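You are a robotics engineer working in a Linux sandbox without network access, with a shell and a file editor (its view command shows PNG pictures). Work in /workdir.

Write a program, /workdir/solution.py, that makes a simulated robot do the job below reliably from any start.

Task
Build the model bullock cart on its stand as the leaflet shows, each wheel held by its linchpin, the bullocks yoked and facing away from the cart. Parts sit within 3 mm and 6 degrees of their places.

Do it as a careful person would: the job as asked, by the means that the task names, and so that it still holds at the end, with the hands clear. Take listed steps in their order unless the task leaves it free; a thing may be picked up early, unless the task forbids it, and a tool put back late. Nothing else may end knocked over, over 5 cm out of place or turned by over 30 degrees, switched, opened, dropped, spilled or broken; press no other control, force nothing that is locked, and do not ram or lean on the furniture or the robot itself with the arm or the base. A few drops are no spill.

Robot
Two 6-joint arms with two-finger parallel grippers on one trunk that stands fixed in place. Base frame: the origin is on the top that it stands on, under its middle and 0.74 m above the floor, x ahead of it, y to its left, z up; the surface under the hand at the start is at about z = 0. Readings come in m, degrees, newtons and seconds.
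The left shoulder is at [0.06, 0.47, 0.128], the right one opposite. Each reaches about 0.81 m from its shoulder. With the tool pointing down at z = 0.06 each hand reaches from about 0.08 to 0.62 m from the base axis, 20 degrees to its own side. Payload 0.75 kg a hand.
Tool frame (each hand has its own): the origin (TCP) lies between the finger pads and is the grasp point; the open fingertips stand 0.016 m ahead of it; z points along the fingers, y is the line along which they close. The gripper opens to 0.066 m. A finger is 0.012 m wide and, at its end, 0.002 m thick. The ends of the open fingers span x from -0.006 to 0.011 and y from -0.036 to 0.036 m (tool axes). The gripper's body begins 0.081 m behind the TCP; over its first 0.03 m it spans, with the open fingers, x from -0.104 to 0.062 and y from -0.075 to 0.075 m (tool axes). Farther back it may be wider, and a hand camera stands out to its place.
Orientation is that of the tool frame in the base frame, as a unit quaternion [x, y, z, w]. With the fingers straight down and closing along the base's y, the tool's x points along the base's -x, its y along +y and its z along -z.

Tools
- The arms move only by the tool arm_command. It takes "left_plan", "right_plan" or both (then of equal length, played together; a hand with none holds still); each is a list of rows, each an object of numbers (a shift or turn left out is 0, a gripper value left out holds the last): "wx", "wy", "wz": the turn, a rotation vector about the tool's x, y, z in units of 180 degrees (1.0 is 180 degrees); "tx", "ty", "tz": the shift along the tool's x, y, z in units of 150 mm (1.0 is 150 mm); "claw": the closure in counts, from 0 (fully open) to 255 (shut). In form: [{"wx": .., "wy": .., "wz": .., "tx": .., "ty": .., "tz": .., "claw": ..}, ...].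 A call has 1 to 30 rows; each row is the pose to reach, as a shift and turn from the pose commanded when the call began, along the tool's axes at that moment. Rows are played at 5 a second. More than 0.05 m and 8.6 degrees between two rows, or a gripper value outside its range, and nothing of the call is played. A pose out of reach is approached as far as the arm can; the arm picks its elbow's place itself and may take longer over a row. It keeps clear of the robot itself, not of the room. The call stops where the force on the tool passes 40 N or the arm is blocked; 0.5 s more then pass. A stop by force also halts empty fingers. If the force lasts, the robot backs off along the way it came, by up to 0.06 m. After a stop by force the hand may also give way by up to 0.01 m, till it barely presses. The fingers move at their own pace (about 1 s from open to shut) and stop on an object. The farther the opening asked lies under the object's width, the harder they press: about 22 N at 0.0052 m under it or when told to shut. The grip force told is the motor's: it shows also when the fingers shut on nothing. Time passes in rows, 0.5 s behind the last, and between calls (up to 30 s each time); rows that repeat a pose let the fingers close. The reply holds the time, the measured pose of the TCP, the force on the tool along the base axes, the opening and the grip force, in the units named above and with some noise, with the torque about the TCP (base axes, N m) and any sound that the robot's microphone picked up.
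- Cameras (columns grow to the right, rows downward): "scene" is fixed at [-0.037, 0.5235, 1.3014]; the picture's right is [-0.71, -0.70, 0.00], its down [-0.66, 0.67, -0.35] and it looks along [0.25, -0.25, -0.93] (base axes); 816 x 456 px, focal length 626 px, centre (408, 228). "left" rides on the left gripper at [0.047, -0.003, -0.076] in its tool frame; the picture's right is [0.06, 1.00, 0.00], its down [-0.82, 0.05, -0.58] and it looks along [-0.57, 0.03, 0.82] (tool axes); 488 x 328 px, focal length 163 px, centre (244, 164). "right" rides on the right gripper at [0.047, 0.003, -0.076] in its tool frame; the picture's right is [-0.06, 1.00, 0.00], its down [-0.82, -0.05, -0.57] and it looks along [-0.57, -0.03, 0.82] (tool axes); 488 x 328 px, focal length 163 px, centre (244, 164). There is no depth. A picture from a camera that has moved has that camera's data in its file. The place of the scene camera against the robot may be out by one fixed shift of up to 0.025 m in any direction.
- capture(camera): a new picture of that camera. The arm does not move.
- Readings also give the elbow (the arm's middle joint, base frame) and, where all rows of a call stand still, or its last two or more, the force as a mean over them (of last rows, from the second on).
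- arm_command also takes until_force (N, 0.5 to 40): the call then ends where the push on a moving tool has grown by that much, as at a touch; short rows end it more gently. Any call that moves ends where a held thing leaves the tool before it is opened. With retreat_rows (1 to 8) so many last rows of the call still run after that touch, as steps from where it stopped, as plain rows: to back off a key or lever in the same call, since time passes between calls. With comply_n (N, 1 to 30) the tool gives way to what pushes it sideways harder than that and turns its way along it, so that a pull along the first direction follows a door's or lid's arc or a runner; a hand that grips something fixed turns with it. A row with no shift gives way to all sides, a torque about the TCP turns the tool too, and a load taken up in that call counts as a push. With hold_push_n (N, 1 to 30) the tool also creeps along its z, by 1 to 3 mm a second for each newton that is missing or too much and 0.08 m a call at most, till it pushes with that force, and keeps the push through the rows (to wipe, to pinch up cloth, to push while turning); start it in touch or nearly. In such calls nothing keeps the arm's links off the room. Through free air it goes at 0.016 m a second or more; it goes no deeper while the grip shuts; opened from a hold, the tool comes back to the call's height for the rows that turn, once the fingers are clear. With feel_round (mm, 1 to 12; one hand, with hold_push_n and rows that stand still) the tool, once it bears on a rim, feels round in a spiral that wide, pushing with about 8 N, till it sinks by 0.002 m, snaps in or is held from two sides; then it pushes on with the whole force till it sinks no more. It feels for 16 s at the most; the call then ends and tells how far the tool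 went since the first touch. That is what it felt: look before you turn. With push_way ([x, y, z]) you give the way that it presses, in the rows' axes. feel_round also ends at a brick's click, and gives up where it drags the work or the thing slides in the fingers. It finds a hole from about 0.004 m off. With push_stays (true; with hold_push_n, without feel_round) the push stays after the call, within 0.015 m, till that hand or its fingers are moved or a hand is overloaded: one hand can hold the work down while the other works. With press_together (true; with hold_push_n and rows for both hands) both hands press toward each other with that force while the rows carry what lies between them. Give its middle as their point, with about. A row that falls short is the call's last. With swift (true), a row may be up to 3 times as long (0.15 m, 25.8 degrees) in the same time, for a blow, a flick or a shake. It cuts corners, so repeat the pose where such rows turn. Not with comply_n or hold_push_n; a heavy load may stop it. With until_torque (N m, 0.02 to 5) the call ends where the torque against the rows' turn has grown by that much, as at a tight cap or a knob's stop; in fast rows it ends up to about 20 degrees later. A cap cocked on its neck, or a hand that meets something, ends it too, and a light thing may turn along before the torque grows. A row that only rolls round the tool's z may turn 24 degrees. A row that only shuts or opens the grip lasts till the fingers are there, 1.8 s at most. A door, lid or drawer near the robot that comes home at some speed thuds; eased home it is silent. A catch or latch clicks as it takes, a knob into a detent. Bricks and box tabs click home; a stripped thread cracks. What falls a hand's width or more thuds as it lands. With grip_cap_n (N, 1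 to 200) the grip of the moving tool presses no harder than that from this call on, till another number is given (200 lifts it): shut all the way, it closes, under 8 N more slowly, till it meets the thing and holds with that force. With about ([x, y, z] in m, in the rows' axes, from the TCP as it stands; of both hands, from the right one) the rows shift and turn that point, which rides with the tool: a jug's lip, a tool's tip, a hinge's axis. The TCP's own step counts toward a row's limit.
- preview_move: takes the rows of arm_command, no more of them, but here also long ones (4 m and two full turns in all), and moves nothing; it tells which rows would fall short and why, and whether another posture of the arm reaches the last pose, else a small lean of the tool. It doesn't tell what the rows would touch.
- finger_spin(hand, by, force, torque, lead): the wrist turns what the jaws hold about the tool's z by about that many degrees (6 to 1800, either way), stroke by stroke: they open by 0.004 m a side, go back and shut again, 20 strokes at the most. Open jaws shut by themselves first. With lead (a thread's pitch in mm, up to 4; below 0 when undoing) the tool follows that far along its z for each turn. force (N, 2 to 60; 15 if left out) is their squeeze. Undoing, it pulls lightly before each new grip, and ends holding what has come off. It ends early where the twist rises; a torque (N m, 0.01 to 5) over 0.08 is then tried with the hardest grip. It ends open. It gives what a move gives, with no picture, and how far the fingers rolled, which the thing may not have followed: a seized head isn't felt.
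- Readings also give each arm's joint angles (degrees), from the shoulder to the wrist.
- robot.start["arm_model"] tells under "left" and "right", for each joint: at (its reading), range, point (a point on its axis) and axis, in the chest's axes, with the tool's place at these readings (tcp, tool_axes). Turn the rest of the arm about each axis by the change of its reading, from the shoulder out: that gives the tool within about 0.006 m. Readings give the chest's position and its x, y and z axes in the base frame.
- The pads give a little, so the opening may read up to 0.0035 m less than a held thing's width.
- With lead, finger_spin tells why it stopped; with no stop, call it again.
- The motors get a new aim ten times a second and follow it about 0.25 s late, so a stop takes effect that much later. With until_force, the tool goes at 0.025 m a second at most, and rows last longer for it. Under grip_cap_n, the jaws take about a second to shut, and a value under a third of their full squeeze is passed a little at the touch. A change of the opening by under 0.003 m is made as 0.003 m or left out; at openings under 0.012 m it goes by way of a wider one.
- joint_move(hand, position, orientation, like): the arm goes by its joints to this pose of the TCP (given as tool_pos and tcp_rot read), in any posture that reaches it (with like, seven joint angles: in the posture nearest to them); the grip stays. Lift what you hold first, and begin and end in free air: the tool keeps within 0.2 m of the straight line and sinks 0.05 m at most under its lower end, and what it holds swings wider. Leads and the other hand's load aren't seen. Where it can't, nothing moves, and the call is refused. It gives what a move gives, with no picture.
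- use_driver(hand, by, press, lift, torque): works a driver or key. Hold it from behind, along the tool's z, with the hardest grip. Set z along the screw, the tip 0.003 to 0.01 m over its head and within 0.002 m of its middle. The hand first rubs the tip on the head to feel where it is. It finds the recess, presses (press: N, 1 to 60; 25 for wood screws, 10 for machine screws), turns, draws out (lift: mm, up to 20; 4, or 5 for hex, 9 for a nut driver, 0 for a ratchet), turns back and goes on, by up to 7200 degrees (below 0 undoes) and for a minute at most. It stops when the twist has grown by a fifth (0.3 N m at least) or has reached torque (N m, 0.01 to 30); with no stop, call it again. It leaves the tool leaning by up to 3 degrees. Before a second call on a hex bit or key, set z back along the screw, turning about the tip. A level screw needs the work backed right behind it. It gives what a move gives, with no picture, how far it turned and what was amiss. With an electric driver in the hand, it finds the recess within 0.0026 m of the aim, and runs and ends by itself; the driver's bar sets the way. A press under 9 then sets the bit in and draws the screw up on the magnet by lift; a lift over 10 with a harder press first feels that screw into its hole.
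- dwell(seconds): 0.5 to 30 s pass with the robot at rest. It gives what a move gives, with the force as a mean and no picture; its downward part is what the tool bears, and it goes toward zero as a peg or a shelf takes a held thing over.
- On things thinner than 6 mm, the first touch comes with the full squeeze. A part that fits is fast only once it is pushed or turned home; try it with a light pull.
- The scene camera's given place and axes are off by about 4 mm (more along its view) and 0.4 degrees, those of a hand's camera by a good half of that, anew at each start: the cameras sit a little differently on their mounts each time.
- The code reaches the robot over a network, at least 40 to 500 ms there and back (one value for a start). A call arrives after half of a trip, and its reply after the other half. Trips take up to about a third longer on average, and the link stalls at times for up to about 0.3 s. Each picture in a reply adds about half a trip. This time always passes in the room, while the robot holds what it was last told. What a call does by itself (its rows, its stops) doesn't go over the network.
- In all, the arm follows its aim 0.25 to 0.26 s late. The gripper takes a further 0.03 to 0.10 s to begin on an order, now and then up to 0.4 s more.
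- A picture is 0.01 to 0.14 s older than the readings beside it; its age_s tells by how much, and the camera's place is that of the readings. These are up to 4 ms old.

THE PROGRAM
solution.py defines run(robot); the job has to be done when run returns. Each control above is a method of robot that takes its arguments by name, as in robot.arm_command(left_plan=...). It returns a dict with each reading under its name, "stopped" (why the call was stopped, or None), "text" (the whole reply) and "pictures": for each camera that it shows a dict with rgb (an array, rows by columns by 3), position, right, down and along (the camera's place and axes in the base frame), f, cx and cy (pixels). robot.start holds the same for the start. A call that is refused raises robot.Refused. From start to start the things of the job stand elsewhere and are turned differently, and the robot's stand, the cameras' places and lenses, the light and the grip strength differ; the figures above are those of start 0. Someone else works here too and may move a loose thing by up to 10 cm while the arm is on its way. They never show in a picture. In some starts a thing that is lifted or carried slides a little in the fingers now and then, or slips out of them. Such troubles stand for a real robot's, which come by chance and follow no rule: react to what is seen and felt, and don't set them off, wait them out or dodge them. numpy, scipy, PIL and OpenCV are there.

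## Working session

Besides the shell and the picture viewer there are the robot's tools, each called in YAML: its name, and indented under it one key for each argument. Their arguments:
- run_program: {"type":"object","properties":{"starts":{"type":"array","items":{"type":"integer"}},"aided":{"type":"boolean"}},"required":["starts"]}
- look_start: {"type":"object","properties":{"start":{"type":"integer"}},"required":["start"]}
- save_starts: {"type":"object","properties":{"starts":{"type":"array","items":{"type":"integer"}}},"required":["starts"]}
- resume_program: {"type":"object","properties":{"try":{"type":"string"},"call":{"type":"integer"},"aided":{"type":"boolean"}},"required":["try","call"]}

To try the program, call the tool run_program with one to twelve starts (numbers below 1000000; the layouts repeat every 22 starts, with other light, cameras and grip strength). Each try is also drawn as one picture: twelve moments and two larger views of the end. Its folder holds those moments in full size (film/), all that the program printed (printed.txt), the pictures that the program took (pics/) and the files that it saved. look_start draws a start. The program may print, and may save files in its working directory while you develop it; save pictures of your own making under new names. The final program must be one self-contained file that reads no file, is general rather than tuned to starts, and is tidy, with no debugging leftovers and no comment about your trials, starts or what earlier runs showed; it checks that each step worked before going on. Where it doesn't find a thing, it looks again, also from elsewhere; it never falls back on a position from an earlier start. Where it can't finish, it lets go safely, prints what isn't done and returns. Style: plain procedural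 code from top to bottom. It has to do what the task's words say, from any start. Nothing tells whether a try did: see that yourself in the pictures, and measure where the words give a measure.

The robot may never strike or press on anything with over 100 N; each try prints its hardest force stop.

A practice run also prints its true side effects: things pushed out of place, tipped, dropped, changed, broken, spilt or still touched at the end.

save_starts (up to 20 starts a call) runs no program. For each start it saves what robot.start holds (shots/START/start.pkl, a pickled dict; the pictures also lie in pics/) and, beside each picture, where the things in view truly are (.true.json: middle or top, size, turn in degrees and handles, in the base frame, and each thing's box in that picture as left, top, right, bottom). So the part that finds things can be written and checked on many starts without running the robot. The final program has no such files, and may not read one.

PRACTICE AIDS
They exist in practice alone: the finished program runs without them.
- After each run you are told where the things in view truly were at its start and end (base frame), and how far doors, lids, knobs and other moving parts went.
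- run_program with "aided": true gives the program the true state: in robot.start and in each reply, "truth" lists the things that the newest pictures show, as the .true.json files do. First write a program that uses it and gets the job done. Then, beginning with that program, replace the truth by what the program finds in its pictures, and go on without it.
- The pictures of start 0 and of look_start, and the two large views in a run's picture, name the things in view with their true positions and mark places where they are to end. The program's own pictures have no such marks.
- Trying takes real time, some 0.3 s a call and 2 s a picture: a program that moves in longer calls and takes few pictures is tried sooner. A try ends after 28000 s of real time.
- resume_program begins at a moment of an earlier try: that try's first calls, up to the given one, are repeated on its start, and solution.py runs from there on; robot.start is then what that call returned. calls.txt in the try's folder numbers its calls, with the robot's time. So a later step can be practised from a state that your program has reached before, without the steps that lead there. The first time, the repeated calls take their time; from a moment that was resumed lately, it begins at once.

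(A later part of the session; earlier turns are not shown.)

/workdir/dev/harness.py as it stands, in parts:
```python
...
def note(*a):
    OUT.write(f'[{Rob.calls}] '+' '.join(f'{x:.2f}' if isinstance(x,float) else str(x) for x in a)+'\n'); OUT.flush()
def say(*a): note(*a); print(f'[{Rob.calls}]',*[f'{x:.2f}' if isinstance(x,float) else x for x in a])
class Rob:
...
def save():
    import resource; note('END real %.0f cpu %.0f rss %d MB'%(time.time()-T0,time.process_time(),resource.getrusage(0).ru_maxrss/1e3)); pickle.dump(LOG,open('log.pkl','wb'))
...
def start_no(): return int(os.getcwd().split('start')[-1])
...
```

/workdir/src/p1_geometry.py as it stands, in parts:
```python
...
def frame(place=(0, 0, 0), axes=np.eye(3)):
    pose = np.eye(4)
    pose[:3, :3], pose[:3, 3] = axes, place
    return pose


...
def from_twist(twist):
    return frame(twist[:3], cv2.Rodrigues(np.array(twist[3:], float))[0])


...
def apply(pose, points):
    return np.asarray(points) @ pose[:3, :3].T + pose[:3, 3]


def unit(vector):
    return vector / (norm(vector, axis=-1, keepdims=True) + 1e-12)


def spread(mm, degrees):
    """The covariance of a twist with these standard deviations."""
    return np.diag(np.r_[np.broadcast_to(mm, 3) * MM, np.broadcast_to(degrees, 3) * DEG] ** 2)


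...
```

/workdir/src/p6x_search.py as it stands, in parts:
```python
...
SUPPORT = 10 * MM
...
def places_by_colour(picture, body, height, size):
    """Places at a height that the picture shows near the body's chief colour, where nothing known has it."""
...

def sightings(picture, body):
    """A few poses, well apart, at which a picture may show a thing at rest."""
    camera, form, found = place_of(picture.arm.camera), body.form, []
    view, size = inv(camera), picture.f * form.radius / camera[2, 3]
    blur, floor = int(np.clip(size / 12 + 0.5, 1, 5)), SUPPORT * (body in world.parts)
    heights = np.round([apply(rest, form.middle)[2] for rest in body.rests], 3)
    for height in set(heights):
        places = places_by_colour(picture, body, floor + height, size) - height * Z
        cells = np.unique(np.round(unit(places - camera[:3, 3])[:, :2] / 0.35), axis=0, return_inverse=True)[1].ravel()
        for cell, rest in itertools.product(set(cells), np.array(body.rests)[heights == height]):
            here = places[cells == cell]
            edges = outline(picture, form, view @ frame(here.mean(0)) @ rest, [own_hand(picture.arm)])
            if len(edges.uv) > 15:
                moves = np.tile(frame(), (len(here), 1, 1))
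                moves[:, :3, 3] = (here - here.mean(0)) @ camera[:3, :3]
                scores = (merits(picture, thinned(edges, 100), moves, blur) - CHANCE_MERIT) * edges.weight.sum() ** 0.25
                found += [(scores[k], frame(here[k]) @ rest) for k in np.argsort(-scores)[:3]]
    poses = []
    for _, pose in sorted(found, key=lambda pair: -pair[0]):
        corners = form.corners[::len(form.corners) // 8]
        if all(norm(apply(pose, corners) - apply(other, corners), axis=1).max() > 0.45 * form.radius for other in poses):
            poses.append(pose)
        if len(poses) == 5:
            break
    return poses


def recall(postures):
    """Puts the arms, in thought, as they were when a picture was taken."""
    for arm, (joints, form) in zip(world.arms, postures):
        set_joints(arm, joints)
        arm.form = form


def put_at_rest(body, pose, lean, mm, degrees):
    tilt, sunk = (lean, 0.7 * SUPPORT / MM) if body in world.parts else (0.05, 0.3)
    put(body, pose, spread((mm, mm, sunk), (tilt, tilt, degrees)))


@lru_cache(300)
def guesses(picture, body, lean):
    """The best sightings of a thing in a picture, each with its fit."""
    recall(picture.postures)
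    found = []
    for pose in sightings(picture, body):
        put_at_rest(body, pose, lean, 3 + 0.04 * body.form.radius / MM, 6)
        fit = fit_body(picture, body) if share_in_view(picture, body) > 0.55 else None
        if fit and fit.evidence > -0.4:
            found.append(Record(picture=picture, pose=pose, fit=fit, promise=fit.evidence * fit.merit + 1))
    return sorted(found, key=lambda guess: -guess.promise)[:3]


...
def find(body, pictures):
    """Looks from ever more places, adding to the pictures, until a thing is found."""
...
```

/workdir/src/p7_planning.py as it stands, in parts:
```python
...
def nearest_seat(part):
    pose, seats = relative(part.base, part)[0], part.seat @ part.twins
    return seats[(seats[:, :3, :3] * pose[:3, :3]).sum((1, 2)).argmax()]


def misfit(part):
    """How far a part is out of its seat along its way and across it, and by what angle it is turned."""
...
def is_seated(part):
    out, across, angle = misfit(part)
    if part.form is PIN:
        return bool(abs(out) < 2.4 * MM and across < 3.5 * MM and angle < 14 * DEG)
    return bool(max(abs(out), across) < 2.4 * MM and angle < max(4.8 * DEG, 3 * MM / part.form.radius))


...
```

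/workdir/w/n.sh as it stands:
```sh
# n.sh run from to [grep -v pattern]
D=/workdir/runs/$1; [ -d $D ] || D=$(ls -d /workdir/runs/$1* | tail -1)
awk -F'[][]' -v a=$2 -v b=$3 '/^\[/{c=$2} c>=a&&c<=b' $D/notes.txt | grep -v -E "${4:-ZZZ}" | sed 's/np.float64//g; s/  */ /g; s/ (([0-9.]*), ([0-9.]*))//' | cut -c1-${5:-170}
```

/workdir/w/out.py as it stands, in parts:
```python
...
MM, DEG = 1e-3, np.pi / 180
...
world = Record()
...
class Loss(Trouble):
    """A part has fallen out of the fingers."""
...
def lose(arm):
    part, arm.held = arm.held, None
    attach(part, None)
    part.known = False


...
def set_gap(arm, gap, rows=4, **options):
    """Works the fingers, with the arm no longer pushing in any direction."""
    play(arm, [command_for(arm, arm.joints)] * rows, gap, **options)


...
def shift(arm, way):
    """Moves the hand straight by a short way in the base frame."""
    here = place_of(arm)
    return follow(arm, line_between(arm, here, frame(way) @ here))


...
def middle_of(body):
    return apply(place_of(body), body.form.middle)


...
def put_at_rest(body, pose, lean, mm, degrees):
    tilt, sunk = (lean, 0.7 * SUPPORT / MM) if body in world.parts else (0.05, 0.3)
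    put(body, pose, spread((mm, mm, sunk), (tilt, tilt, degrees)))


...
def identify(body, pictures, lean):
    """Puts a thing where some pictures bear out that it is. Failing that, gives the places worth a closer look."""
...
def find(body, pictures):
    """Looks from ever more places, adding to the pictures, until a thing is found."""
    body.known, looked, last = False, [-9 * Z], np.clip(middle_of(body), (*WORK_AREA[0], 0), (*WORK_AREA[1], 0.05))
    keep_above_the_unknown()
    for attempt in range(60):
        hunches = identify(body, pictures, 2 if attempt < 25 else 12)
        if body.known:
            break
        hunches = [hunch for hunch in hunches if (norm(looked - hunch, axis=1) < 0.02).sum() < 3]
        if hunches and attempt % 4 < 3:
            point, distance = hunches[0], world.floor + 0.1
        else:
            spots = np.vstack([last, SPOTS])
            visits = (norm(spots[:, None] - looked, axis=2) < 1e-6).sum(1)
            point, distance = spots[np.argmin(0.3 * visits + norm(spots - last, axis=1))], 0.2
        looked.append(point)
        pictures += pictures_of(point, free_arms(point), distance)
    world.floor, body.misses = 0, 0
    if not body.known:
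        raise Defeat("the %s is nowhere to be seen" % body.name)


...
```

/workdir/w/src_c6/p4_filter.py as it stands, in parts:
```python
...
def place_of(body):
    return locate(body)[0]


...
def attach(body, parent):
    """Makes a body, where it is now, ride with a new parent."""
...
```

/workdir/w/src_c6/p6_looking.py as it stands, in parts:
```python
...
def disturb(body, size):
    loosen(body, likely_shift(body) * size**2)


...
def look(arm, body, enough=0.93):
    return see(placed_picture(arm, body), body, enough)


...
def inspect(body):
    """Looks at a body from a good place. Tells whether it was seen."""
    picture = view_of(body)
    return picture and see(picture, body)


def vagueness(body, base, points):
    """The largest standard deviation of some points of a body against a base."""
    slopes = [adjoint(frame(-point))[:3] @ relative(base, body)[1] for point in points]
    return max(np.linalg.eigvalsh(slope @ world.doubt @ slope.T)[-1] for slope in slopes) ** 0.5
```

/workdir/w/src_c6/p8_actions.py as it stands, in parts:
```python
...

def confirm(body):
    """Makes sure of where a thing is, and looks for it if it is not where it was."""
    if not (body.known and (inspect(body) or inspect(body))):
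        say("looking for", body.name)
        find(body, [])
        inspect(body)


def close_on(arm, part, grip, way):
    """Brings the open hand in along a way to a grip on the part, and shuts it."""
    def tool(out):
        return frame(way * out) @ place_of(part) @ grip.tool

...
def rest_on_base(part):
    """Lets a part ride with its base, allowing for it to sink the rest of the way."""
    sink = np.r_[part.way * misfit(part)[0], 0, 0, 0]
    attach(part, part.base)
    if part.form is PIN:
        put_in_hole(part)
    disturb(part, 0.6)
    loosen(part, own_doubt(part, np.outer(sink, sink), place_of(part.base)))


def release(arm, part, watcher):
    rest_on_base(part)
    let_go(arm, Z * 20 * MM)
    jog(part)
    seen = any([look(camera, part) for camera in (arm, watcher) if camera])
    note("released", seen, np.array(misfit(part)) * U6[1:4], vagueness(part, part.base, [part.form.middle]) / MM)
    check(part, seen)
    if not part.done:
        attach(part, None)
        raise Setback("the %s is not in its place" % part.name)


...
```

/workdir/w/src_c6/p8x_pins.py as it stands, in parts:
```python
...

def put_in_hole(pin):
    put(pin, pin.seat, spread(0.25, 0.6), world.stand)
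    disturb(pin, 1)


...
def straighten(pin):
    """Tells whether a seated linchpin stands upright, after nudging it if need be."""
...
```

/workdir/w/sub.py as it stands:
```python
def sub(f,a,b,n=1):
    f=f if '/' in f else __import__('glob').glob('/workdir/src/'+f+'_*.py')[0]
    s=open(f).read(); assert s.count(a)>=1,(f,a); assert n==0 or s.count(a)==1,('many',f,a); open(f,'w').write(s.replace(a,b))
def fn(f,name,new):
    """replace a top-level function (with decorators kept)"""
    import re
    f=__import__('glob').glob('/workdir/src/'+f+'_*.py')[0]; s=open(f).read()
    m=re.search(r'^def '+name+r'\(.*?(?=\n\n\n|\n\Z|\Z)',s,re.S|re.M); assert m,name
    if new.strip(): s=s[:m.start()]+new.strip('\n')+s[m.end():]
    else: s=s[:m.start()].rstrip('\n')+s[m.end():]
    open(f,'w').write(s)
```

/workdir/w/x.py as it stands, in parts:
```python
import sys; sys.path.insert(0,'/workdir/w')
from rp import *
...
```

```bash
cd /workdir; grep -l "slipped\|left the tool" runs/*/notes.txt; grep -h "slipped\|left the tool" runs/0[23]*/notes.txt | cut -c1-200 | head -20; sh w/n.sh 035_start3 440 515 "settle\|views\|pic" 170 | head -30
```

```text
runs/025_start0/notes.txt
runs/027_start1/notes.txt
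runs/027_start10/notes.txt
runs/028_start1/notes.txt
runs/028_start14/notes.txt
runs/028_start21/notes.txt
runs/028_start8/notes.txt
runs/029_start14/notes.txt
runs/029_start21/notes.txt
runs/032_start36/notes.txt
runs/035_start3/notes.txt
[322] !! arm_command stopped in row 4 (left hand): the held thing left the tool; the commanded pose is now the measured one t: 681.9 left joints allow a turn about the tool's z of: [310.0, -30.0] stop
[451] !! arm_command stopped in row 4 (left hand): the held thing left the tool; the commanded pose is now the measured one t: 906.9 left joints allow a turn about the tool's z of: [310.0, -30.0] stop
[332] !! arm_command stopped in row 3 (left hand): the held thing left the tool; the commanded pose is now the measured one t: 642.6 left joints allow a turn about the tool's z of: [200.0, -140.0] sto
[344] the right linchpin has slipped out of the fingers
[381] !! arm_command stopped in row 2 (left hand): the held thing left the tool; the commanded pose is now the measured one t: 739.5 left joints allow a turn about the tool's z of: [200.0, -140.0] sto
[383] the right linchpin has slipped out of the fingers
[439] !! arm_command stopped in row 8 (left hand): the held thing left the tool; the commanded pose is now the measured one t: 849.7 left joints allow a turn about the tool's z of: [250.0, -100.0] sto
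[440] the black bullock has slipped out of the fingers
[37] !! arm_command stopped in row 1 (left hand): the held thing left the tool; the commanded pose is now the measured one t: 51.0 left joints allow a turn about the tool's z of: [170.0, -180.0] stopp
[38] !! arm_command stopped in row 20 (left hand): the held thing left the tool; the commanded pose is now the measured one t: 61.7 left joints allow a turn about the tool's z of: [120.0, -220.0] stop
[40] !! arm_command stopped in row 1 (left hand): the held thing left the tool; the commanded pose is now the measured one t: 66.7 left joints allow a turn about the tool's z of: [170.0, -170.0] stopp
[40] !! arm_command stopped in row 1 (left hand): the held thing left the tool; the commanded pose is now the measured one t: 74.1 left joints allow a turn about the tool's z of: [150.0, -200.0] stopp
[33] !! arm_command stopped in row 9 (left hand): the held thing left the tool; the commanded pose is now the measured one t: 55.0 left joints allow a turn about the tool's z of: [210.0, -130.0] stopp
[30] !! arm_command stopped in row 5 (left hand): the held thing left the tool; the commanded pose is now the measured one t: 47.0 left joints allow a turn about the tool's z of: [250.0, -90.0] stoppe
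[30] !! arm_command stopped in row 7 (left hand): the held thing left the tool; the commanded pose is now the measured one t: 52.7 left joints allow a turn about the tool's z of: [80.0, -260.0] stoppe
[502] !! arm_command stopped in row 6 (left hand): the held thing left the tool; the commanded pose is now the measured one t: 1058.5 left joints allow a turn about the tool's z of: [70.0, -270.0] sto
[503] the part has slipped out of the left hand
[440] settle 3 0.70 [-0.07 -0.17 0.28 0.35 -0.15 -0.58] [-1. 1. 1. 1. -1. -1.]
[441] pic172 l black bullock n309 s0.87 m0.66 e4.1 x3 
[441] at grip [-0.86 0.15 -0.48 -0.01 -0.3 -0.31]
[442] gap 22.30 25.50
[444] pic173 l black bullock n325 s0.83 m0.67 e4.5 x4 
[444] lifted [-0.38 -0.1 0.62 -0.28 -0.33 0.46] 22.30
[444] CHECKPOINT 444 black bullock real 1299
[444] seat left 1.41 [ 0.5 0.07 -0.86]
[446] pic174 l black bullock n319 s0.83 m0.65 e4.1 x1 
[446] views right black bullock 45 45 18.56
[448] pic175 r black bullock n234 s0.90 m0.60 e2.4 x1 
[448] shown 1 0.28
[448] views right black bullock 45 45 19.51
[450] pic176 r black bullock n288 s0.81 m0.56 e2.4 x1 
[450] shown 2 0.24
[454] pic177 l black bullock n329 s0.85 m0.69 e4.7 x0 
[454] views right black bullock 18 18 16.41 (0.12, 0.2)
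[455] CHECKPOINT 455 standoff real 1315
[456] pic178 r black bullock n281 s0.85 m0.65 e3.8 x1 
[457] pic179 l black bullock n315 s0.82 m0.68 e4.6 x0 
[457] aim 5.75 doubt 0.19 0.23 [23.19 1.27 0.65]
[458] settle 0 0.76 [-0.03 0.15 0.1 -0.04 0.02 0.08] [-1. 1. 1. 1. 1. 1.]
[459] pic180 r black bullock n306 s0.92 m0.66 e4.0 x1 
[460] pic181 l black bullock n324 s0.85 m0.68 e4.6 x0 
[460] aim 0.64 doubt 0.18 0.19 [14.39 0.86 1.13]
[461] settle 0 0.86 [-0.06 0.05 -0.12 -0.17 0.07 0.19] [-1. 1. 1. 1. 0. 0.]
[462] settle 1 0.66 [ 0.13 -0.18 0.03 0.01 -0.1 0. ] [-1. 1. 1. 1. 1. 1.]
[463] settle 2 0.38 [-0.14 -0.16 0.17 0.34 -0.1 0.07] [-1. 1. 1. 0. 1. 0.]
[464] settle 3 0.75 [-0.08 0.08 -0.08 0.3 0.07 -0.14] [-1. 1. 1. 1. 1. 0.]
[465] settle 4 0.61 [-0.05 0.11 -0.17 0. 0.1 -0.02] [-1. 1. 1. 1. 1. 1.]
```

```bash
cd /workdir; sh w/n.sh 035_start3 488 512 "settle\|views" 200 | head -30; sh w/n.sh 025_start0 312 326 "settle\|views" 170 | head; sh w/n.sh 025_start0 440 453 "settle\|views" 170 | tail -6;  sh w/n.sh 027_start10 425 441 "settle\|views" 170 | tail -7; grep -c SLID runs/035_start*/notes.txt runs/027*/notes.txt
```

```text
[489] pic192 l bed n563 s0.98 m0.63 e5.3 x1 
[489] plan bed left w 56.00 [ 0. 0. -1.] 22 1.19 0 [-0. 0. -1.]
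[493] pic193 l bed n424 s0.98 m0.78 e7.9 x0 
[494] settle 0 0.92 [-0.03 0.01 0.19 0.01 -0.09 0.01] [-1. 1. 1. 0. -1. 0.]
[495] pic194 l bed n459 s0.99 m0.84 e9.5 x1 
[496] settle 0 1.50 [ 0.07 -0.05 -0.19 -0.23 0.03 0.01] [-1. 1. 1. 1. -1. 0.]
[497] settle 1 0.73 [-0.14 0.1 -0.07 0.25 0.16 -0.11] [-1. 1. 1. 1. -1. 0.]
[498] pic195 l bed n521 s0.99 m0.85 e10.2 x1 
[498] at grip [-0.59 -0.15 0.7 0.35 0.19 0.08]
[499] gap 55.00 56.00
[501] pic196 l bed n523 s0.99 m0.84 e10.2 x0 
[501] lifted [-0.72 0.06 1.11 0.62 0.27 -0.03] 55.00
[501] CHECKPOINT 501 bed real 1359
[501] seat left 0.40 [ 0. 0.01 -1. ]
[502] !! arm_command stopped in row 6 (left hand): the held thing left the tool; the commanded pose is now the measured one t: 1058.5 left joints allow a turn about the tool's z of: [70.0, -270.0] sto
[503] the part has slipped out of the left hand
[503] CHECKPOINT 503 bed real 1360
[503] looking for bed
[503] identify bed False [] 
[505] identify bed False [0.63] [331.53 155.65 15.21]
[507] identify bed False [0.63] [331.53 155.6 15.22]
[509] identify bed False [0.63] [331.53 155.59 15.23]
[511] identify bed True [4.81 0.99] [234.91 94.53 14.09]
[511] views left bed 45 45 32.20
[312] settle 0 1.46 [ 0.12 -0.01 0.09 0.12 -0.17 0.01] [ 1. 1. 1. 0. -1. -1.]
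[313] settle 1 0.41 [-0.07 -0.15 0.22 0.21 -0.16 -0.2 ] [ 1. 1. 1. 1. -1. -1.]
[318] CAGE side 1 off 1.80 gap 12.50 -1.64/-4.6 T5 | -2.67/-7.5 T8 | 
[319] settle 0 1.06 [-0.04 -0.01 -0.22 -0.17 0.27 0.02] [ 1. 1. 1. 1. -1. -1.]
[320] settle 1 0.26 [ 0.03 -0.17 0.35 -0.03 -0.46 0.06] [ 1. 1. 1. 1. -1. -1.]
[322] !! arm_command stopped in row 4 (left hand): the held thing left the tool; the commanded pose is now the measured one t: 681.9 left joints allow a turn about the to
[326] CAGE side -1 off 0.84 gap 10.80 0.85/2.1 T2 | 2.59/7.3 T8 | 
[441] CAGE side -1 off -0.17 gap 12.50 -0.42/-0.9 T0 | -2.76/-7.6 T8 | 
[442] settle 0 0.76 [-0. 0.34 -0.58 -0.03 0.49 -0.03] [ 1. 1. 1. 1. -1. -1.]
[443] settle 1 0.24 [-0.04 -0.19 0.35 0.12 -0.37 0.05] [ 0. 1. 1. 0. -1. -1.]
[448] CAGE side -1 off -0.24 gap 12.50 -0.57/-1.2 T1 | -2.71/-7.6 T8 | 
[449] settle 0 0.47 [ 0.05 -0. -0.01 0.02 -0.02 0.07] [ 1. 1. 1. 0. -1. -1.]
[451] !! arm_command stopped in row 4 (left hand): the held thing left the tool; the commanded pose is now the measured one t: 906.9 left joints allow a turn about the to
[437] at grip [ 0.02 -0.43 -0.22 0.02 -0.02 0.23]
[438] gap 22.00 25.50
[439] !! arm_command stopped in row 8 (left hand): the held thing left the tool; the commanded pose is now the measured one t: 849.7 left joints allow a turn about the to
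[440] the black bullock has slipped out of the fingers
[440] CHECKPOINT 440 black bullock real 824
[440] looking for black bullock
[440] identify black bullock False [] 
runs/035_start11/notes.txt:1
runs/035_start2/notes.txt:5
runs/035_start3/notes.txt:0
runs/035_start4/notes.txt:0
runs/035_start5/notes.txt:0
runs/035_start6/notes.txt:1
runs/035_start7/notes.txt:6
runs/035_start9/notes.txt:0
runs/027_start1/notes.txt:2
runs/027_start10/notes.txt:2
runs/027_start12/notes.txt:2
runs/027_start2/notes.txt:0
```

```bash
cd /workdir; export OMP_NUM_THREADS=1; python3 - <<'E'
import sys; sys.path.insert(0,'/workdir/w')
from sub import *
fn('p8','check','''def put_in_seat(part):
    put(part, part.seat if part.form is PIN else nearest_seat(part), spread(0.25, 0.6), part.base)
    disturb(part, 1 if part.form is PIN else 0.4)


def check(part, seen=None):
    """Looks at a part until it is clear whether it sits in its place. No single view decides against it."""
    ayes = noes = 0
    for _ in range(7):
        if seen and is_seated(part):
            ayes += 1
            if ayes > noes and vagueness(part, part.base, [part.form.middle]) < (0.45 + 0.15 * ayes) * MM:
                break
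        elif seen is not None:
            noes += 1
            if noes > ayes + 1:
                break
            put_in_seat(part)
        seen = inspect(part)
        note("inspected", seen, np.array(misfit(part)) * U6[1:4], vagueness(part, part.base, [part.form.middle]) / MM)
    part.done = ayes > noes and is_seated(part)
    part.askew = part.done and part.form is PIN and not straighten(part)
''')
sub('p8','''        put_in_hole(part)
    disturb(part, 0.6)''','''        put_in_seat(part)
    disturb(part, 0.6)''')
sub('p8','''    seen = any([look(camera, part) for camera in (arm, watcher) if camera])
''','''    seen = any([look(camera, part) for camera in (arm, watcher) if camera]) or None
''')
fn('p8x','put_in_hole','')
sub('p8x','put_in_hole(pin)','put_in_seat(pin)')
fn('p8','confirm','''def confirm(body):
    """Makes sure of where a thing is, and looks for it if it is not where it was."""
    if body.known and (inspect(body) or inspect(body)):
        return
    say("looking for", body.name)
    if body in world.parts and np.hypot(*misfit(body)[:2]) < body.depth + 2 * STAND_OFF:
        put_in_seat(body)
        if inspect(body) and inspect(body):
            return attach(body, None)
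    find(body, [])
    inspect(body)
''')
sub('p6x','''def sightings(picture, body):
    """A few poses, well apart, at which a picture may show a thing at rest."""
    camera, form, found = place_of(picture.arm.camera), body.form, []
    view, size = inv(camera), picture.f * form.radius / camera[2, 3]
    blur, floor = int(np.clip(size / 12 + 0.5, 1, 5)), SUPPORT * (body in world.parts)
    heights = np.round([apply(rest, form.middle)[2] for rest in body.rests], 3)
    for height in set(heights):
        places = places_by_colour(picture, body, floor + height, size) - height * Z
        cells = np.unique(np.round(unit(places - camera[:3, 3])[:, :2] / 0.35), axis=0, return_inverse=True)[1].ravel()
        for cell, rest in itertools.product(set(cells), np.array(body.rests)[heights == height]):
''','''def tossed_poses(part):
    """Some of the ways in which a part that fell may lie, leaning on other things or on top of them."""
    chance, poses = world.chance, []
    for rest in chance.choice(part.rests, 150):
        middle = apply(rest, part.form.middle)
        lean = from_twist(np.r_[0, 0, 0, chance.normal(size=3) * chance.uniform(5, 35) * DEG])
        poses.append(frame(middle + chance.choice([0.01, 0.03, 0.07]) * Z) @ lean @ frame(-middle) @ rest)
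    return poses


def sightings(picture, body, rests):
    """A few poses, well apart, at which a picture may show a thing that rests in one of some ways."""
    camera, form, found = place_of(picture.arm.camera), body.form, []
    view, floor = inv(camera), SUPPORT * (body in world.parts)
    heights = np.round([apply(rest, form.middle)[2] for rest in rests], 3)
    for height in set(heights):
        size = picture.f * form.radius / max(camera[2, 3] - max(height - 0.04, 0), 0.05)
        blur = int(np.clip(size / 12 + 0.5, 1, 5))
        places = places_by_colour(picture, body, floor + height, size) - height * Z
        cells = np.unique(np.round(unit(places - camera[:3, 3])[:, :2] / 0.35), axis=0, return_inverse=True)[1].ravel()
        for cell, rest in itertools.product(set(cells), np.array(rests)[heights == height]):
''')
sub('p6x','''def guesses(picture, body, lean):
    """The best sightings of a thing in a picture, each with its fit."""
    recall(picture.postures)
    found = []
    for pose in sightings(picture, body):
        put_at_rest(body, pose, lean, 3 + 0.04 * body.form.radius / MM, 6)
''','''def guesses(picture, body, lean):
    """The best sightings of a thing in a picture, each with its fit; lean is how many degrees off level it may lie."""
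    recall(picture.postures)
    found = []
    for pose in sightings(picture, body, body.rests if lean < 10 else tossed_poses(body)):
        put_at_rest(body, pose, lean, 3 + 0.04 * body.form.radius / MM, max(lean, 6))
''')
E
sed -n '/^def find/,/^def survey/p' src/p6x_search.py | head -3; grep -n "put_in_hole" -r src dev/*.py; sed -n 1,12p src/p8x_pins.py
```

```text
def find(body, pictures):
    """Looks from ever more places, adding to the pictures, until a thing is found."""
    body.known, looked, last = False, [-9 * Z], np.clip(middle_of(body), (*WORK_AREA[0], 0), (*WORK_AREA[1], 0.05))


# ---------------------------------------------------------------- setting a linchpin upright
# A linchpin has play in its hole and topples across the axle. Once its head has been eased
# a little past the middle, friction holds it there.

HEAD = 28 * MM * Z
MOST_LEAN, PAST_MIDDLE = 1.8 * MM, 1.1 * MM
ROUND_HEAD, CLEAR_OF_HEAD = 12.6 * MM, 26 * MM


def lean_of(arm, pin):
```

```bash
cd /workdir; export OMP_NUM_THREADS=1; python3 - <<'E'
import sys; sys.path.insert(0,'/workdir/w')
from sub import *
sub('p6x','''(lean, 0.7 * SUPPORT / MM) if body''','''(lean, 6 + 0.6 * lean) if body''')
sub('p6x','''identify(body, pictures, 2 if attempt < 25 else 12)''','''identify(body, pictures, (2, 6, 12)[attempt % 3] if attempt > 3 and body in world.parts else 2)''')
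E
cat w/mk.sh; cat >> dev/harness.py <<'E'
def drop_test(robot,names,seed=0):
    """let go of some parts in mid-air, once each, to practise finding them again"""
    ch=np.random.default_rng(seed); todo={n:ch.choice(['show','aim']) for n in names}; _show,_aim=lib.show,lib.aim
    def drop(arm,part,phase):
        if todo.get(part.name)==phase:
            del todo[part.name]; say('TEST DROP',part.name,phase,middle_of(part)/MM); set_gap(arm,.066); lose(arm); shift(arm,Z*.03); raise Loss('dropped')
    def show(arm,part): _show(arm,part); drop(arm,part,'show')
    def aim(arm,part,w): drop(arm,part,'aim'); return _aim(arm,part,w)
    lib.show=show; lib.aim=aim
E
cat > solution.py <<'E'
import sys; sys.path.insert(0,'/workdir/dev')
from harness import *
def run(robot):
    drop_test(robot,{3:['left wheel','white bullock','left rail'],5:['right linchpin','bed','yoke'],9:['black bullock','right rail','doll'],11:['right wheel','left linchpin','yoke'],
       13:['white bullock','bed','doll'],15:['left linchpin','left rail','right rail'],18:['black bullock','yoke','doll'],20:['bed','left rail','right wheel']}[start_no()],start_no())
    try: lib.run(Rob(robot))
    finally: save()
E
python3 w/build.py w/out.py
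```

```text
# mk.sh            -> dev wrapper; mk.sh run call -> resume wrapper
if [ -n "$1" ]; then X="resume(robot,'$1',$2)"; else X="lib.run(Rob(robot))"; fi
cat > /workdir/solution.py <<F
import sys; sys.path.insert(0,'/workdir/dev')
from harness import *
def run(robot):
  try: $X
  finally: save()
F
long 121 poses.append(frame(-apply(axes, form.middle) * (1, 1, 0) - a
long 121 if all(norm(apply(pose, corners) - apply(other, corners), ax
long 121 grips=grips((0, 0, 29), Y, -Z, 11.5, [0, 15, 30], 6, 0, 10) 
long 126 + grips((0, 0, 29), Y, -Z, 11.5, [70, 90, 105], 3, 0.3, 8) +
long 122 twins=[frame()], rests=[UP, OVER, (-90, 0, 0)], feet=[(-30, 
long 121 twins=[frame()], rests=[UP, (180, 0, 0)], feet=[(x, 0, 0) fo
long 121 part.feet, part.depth, part.tolerance = np.array(part.kind.f
unused []
2170 lines
```

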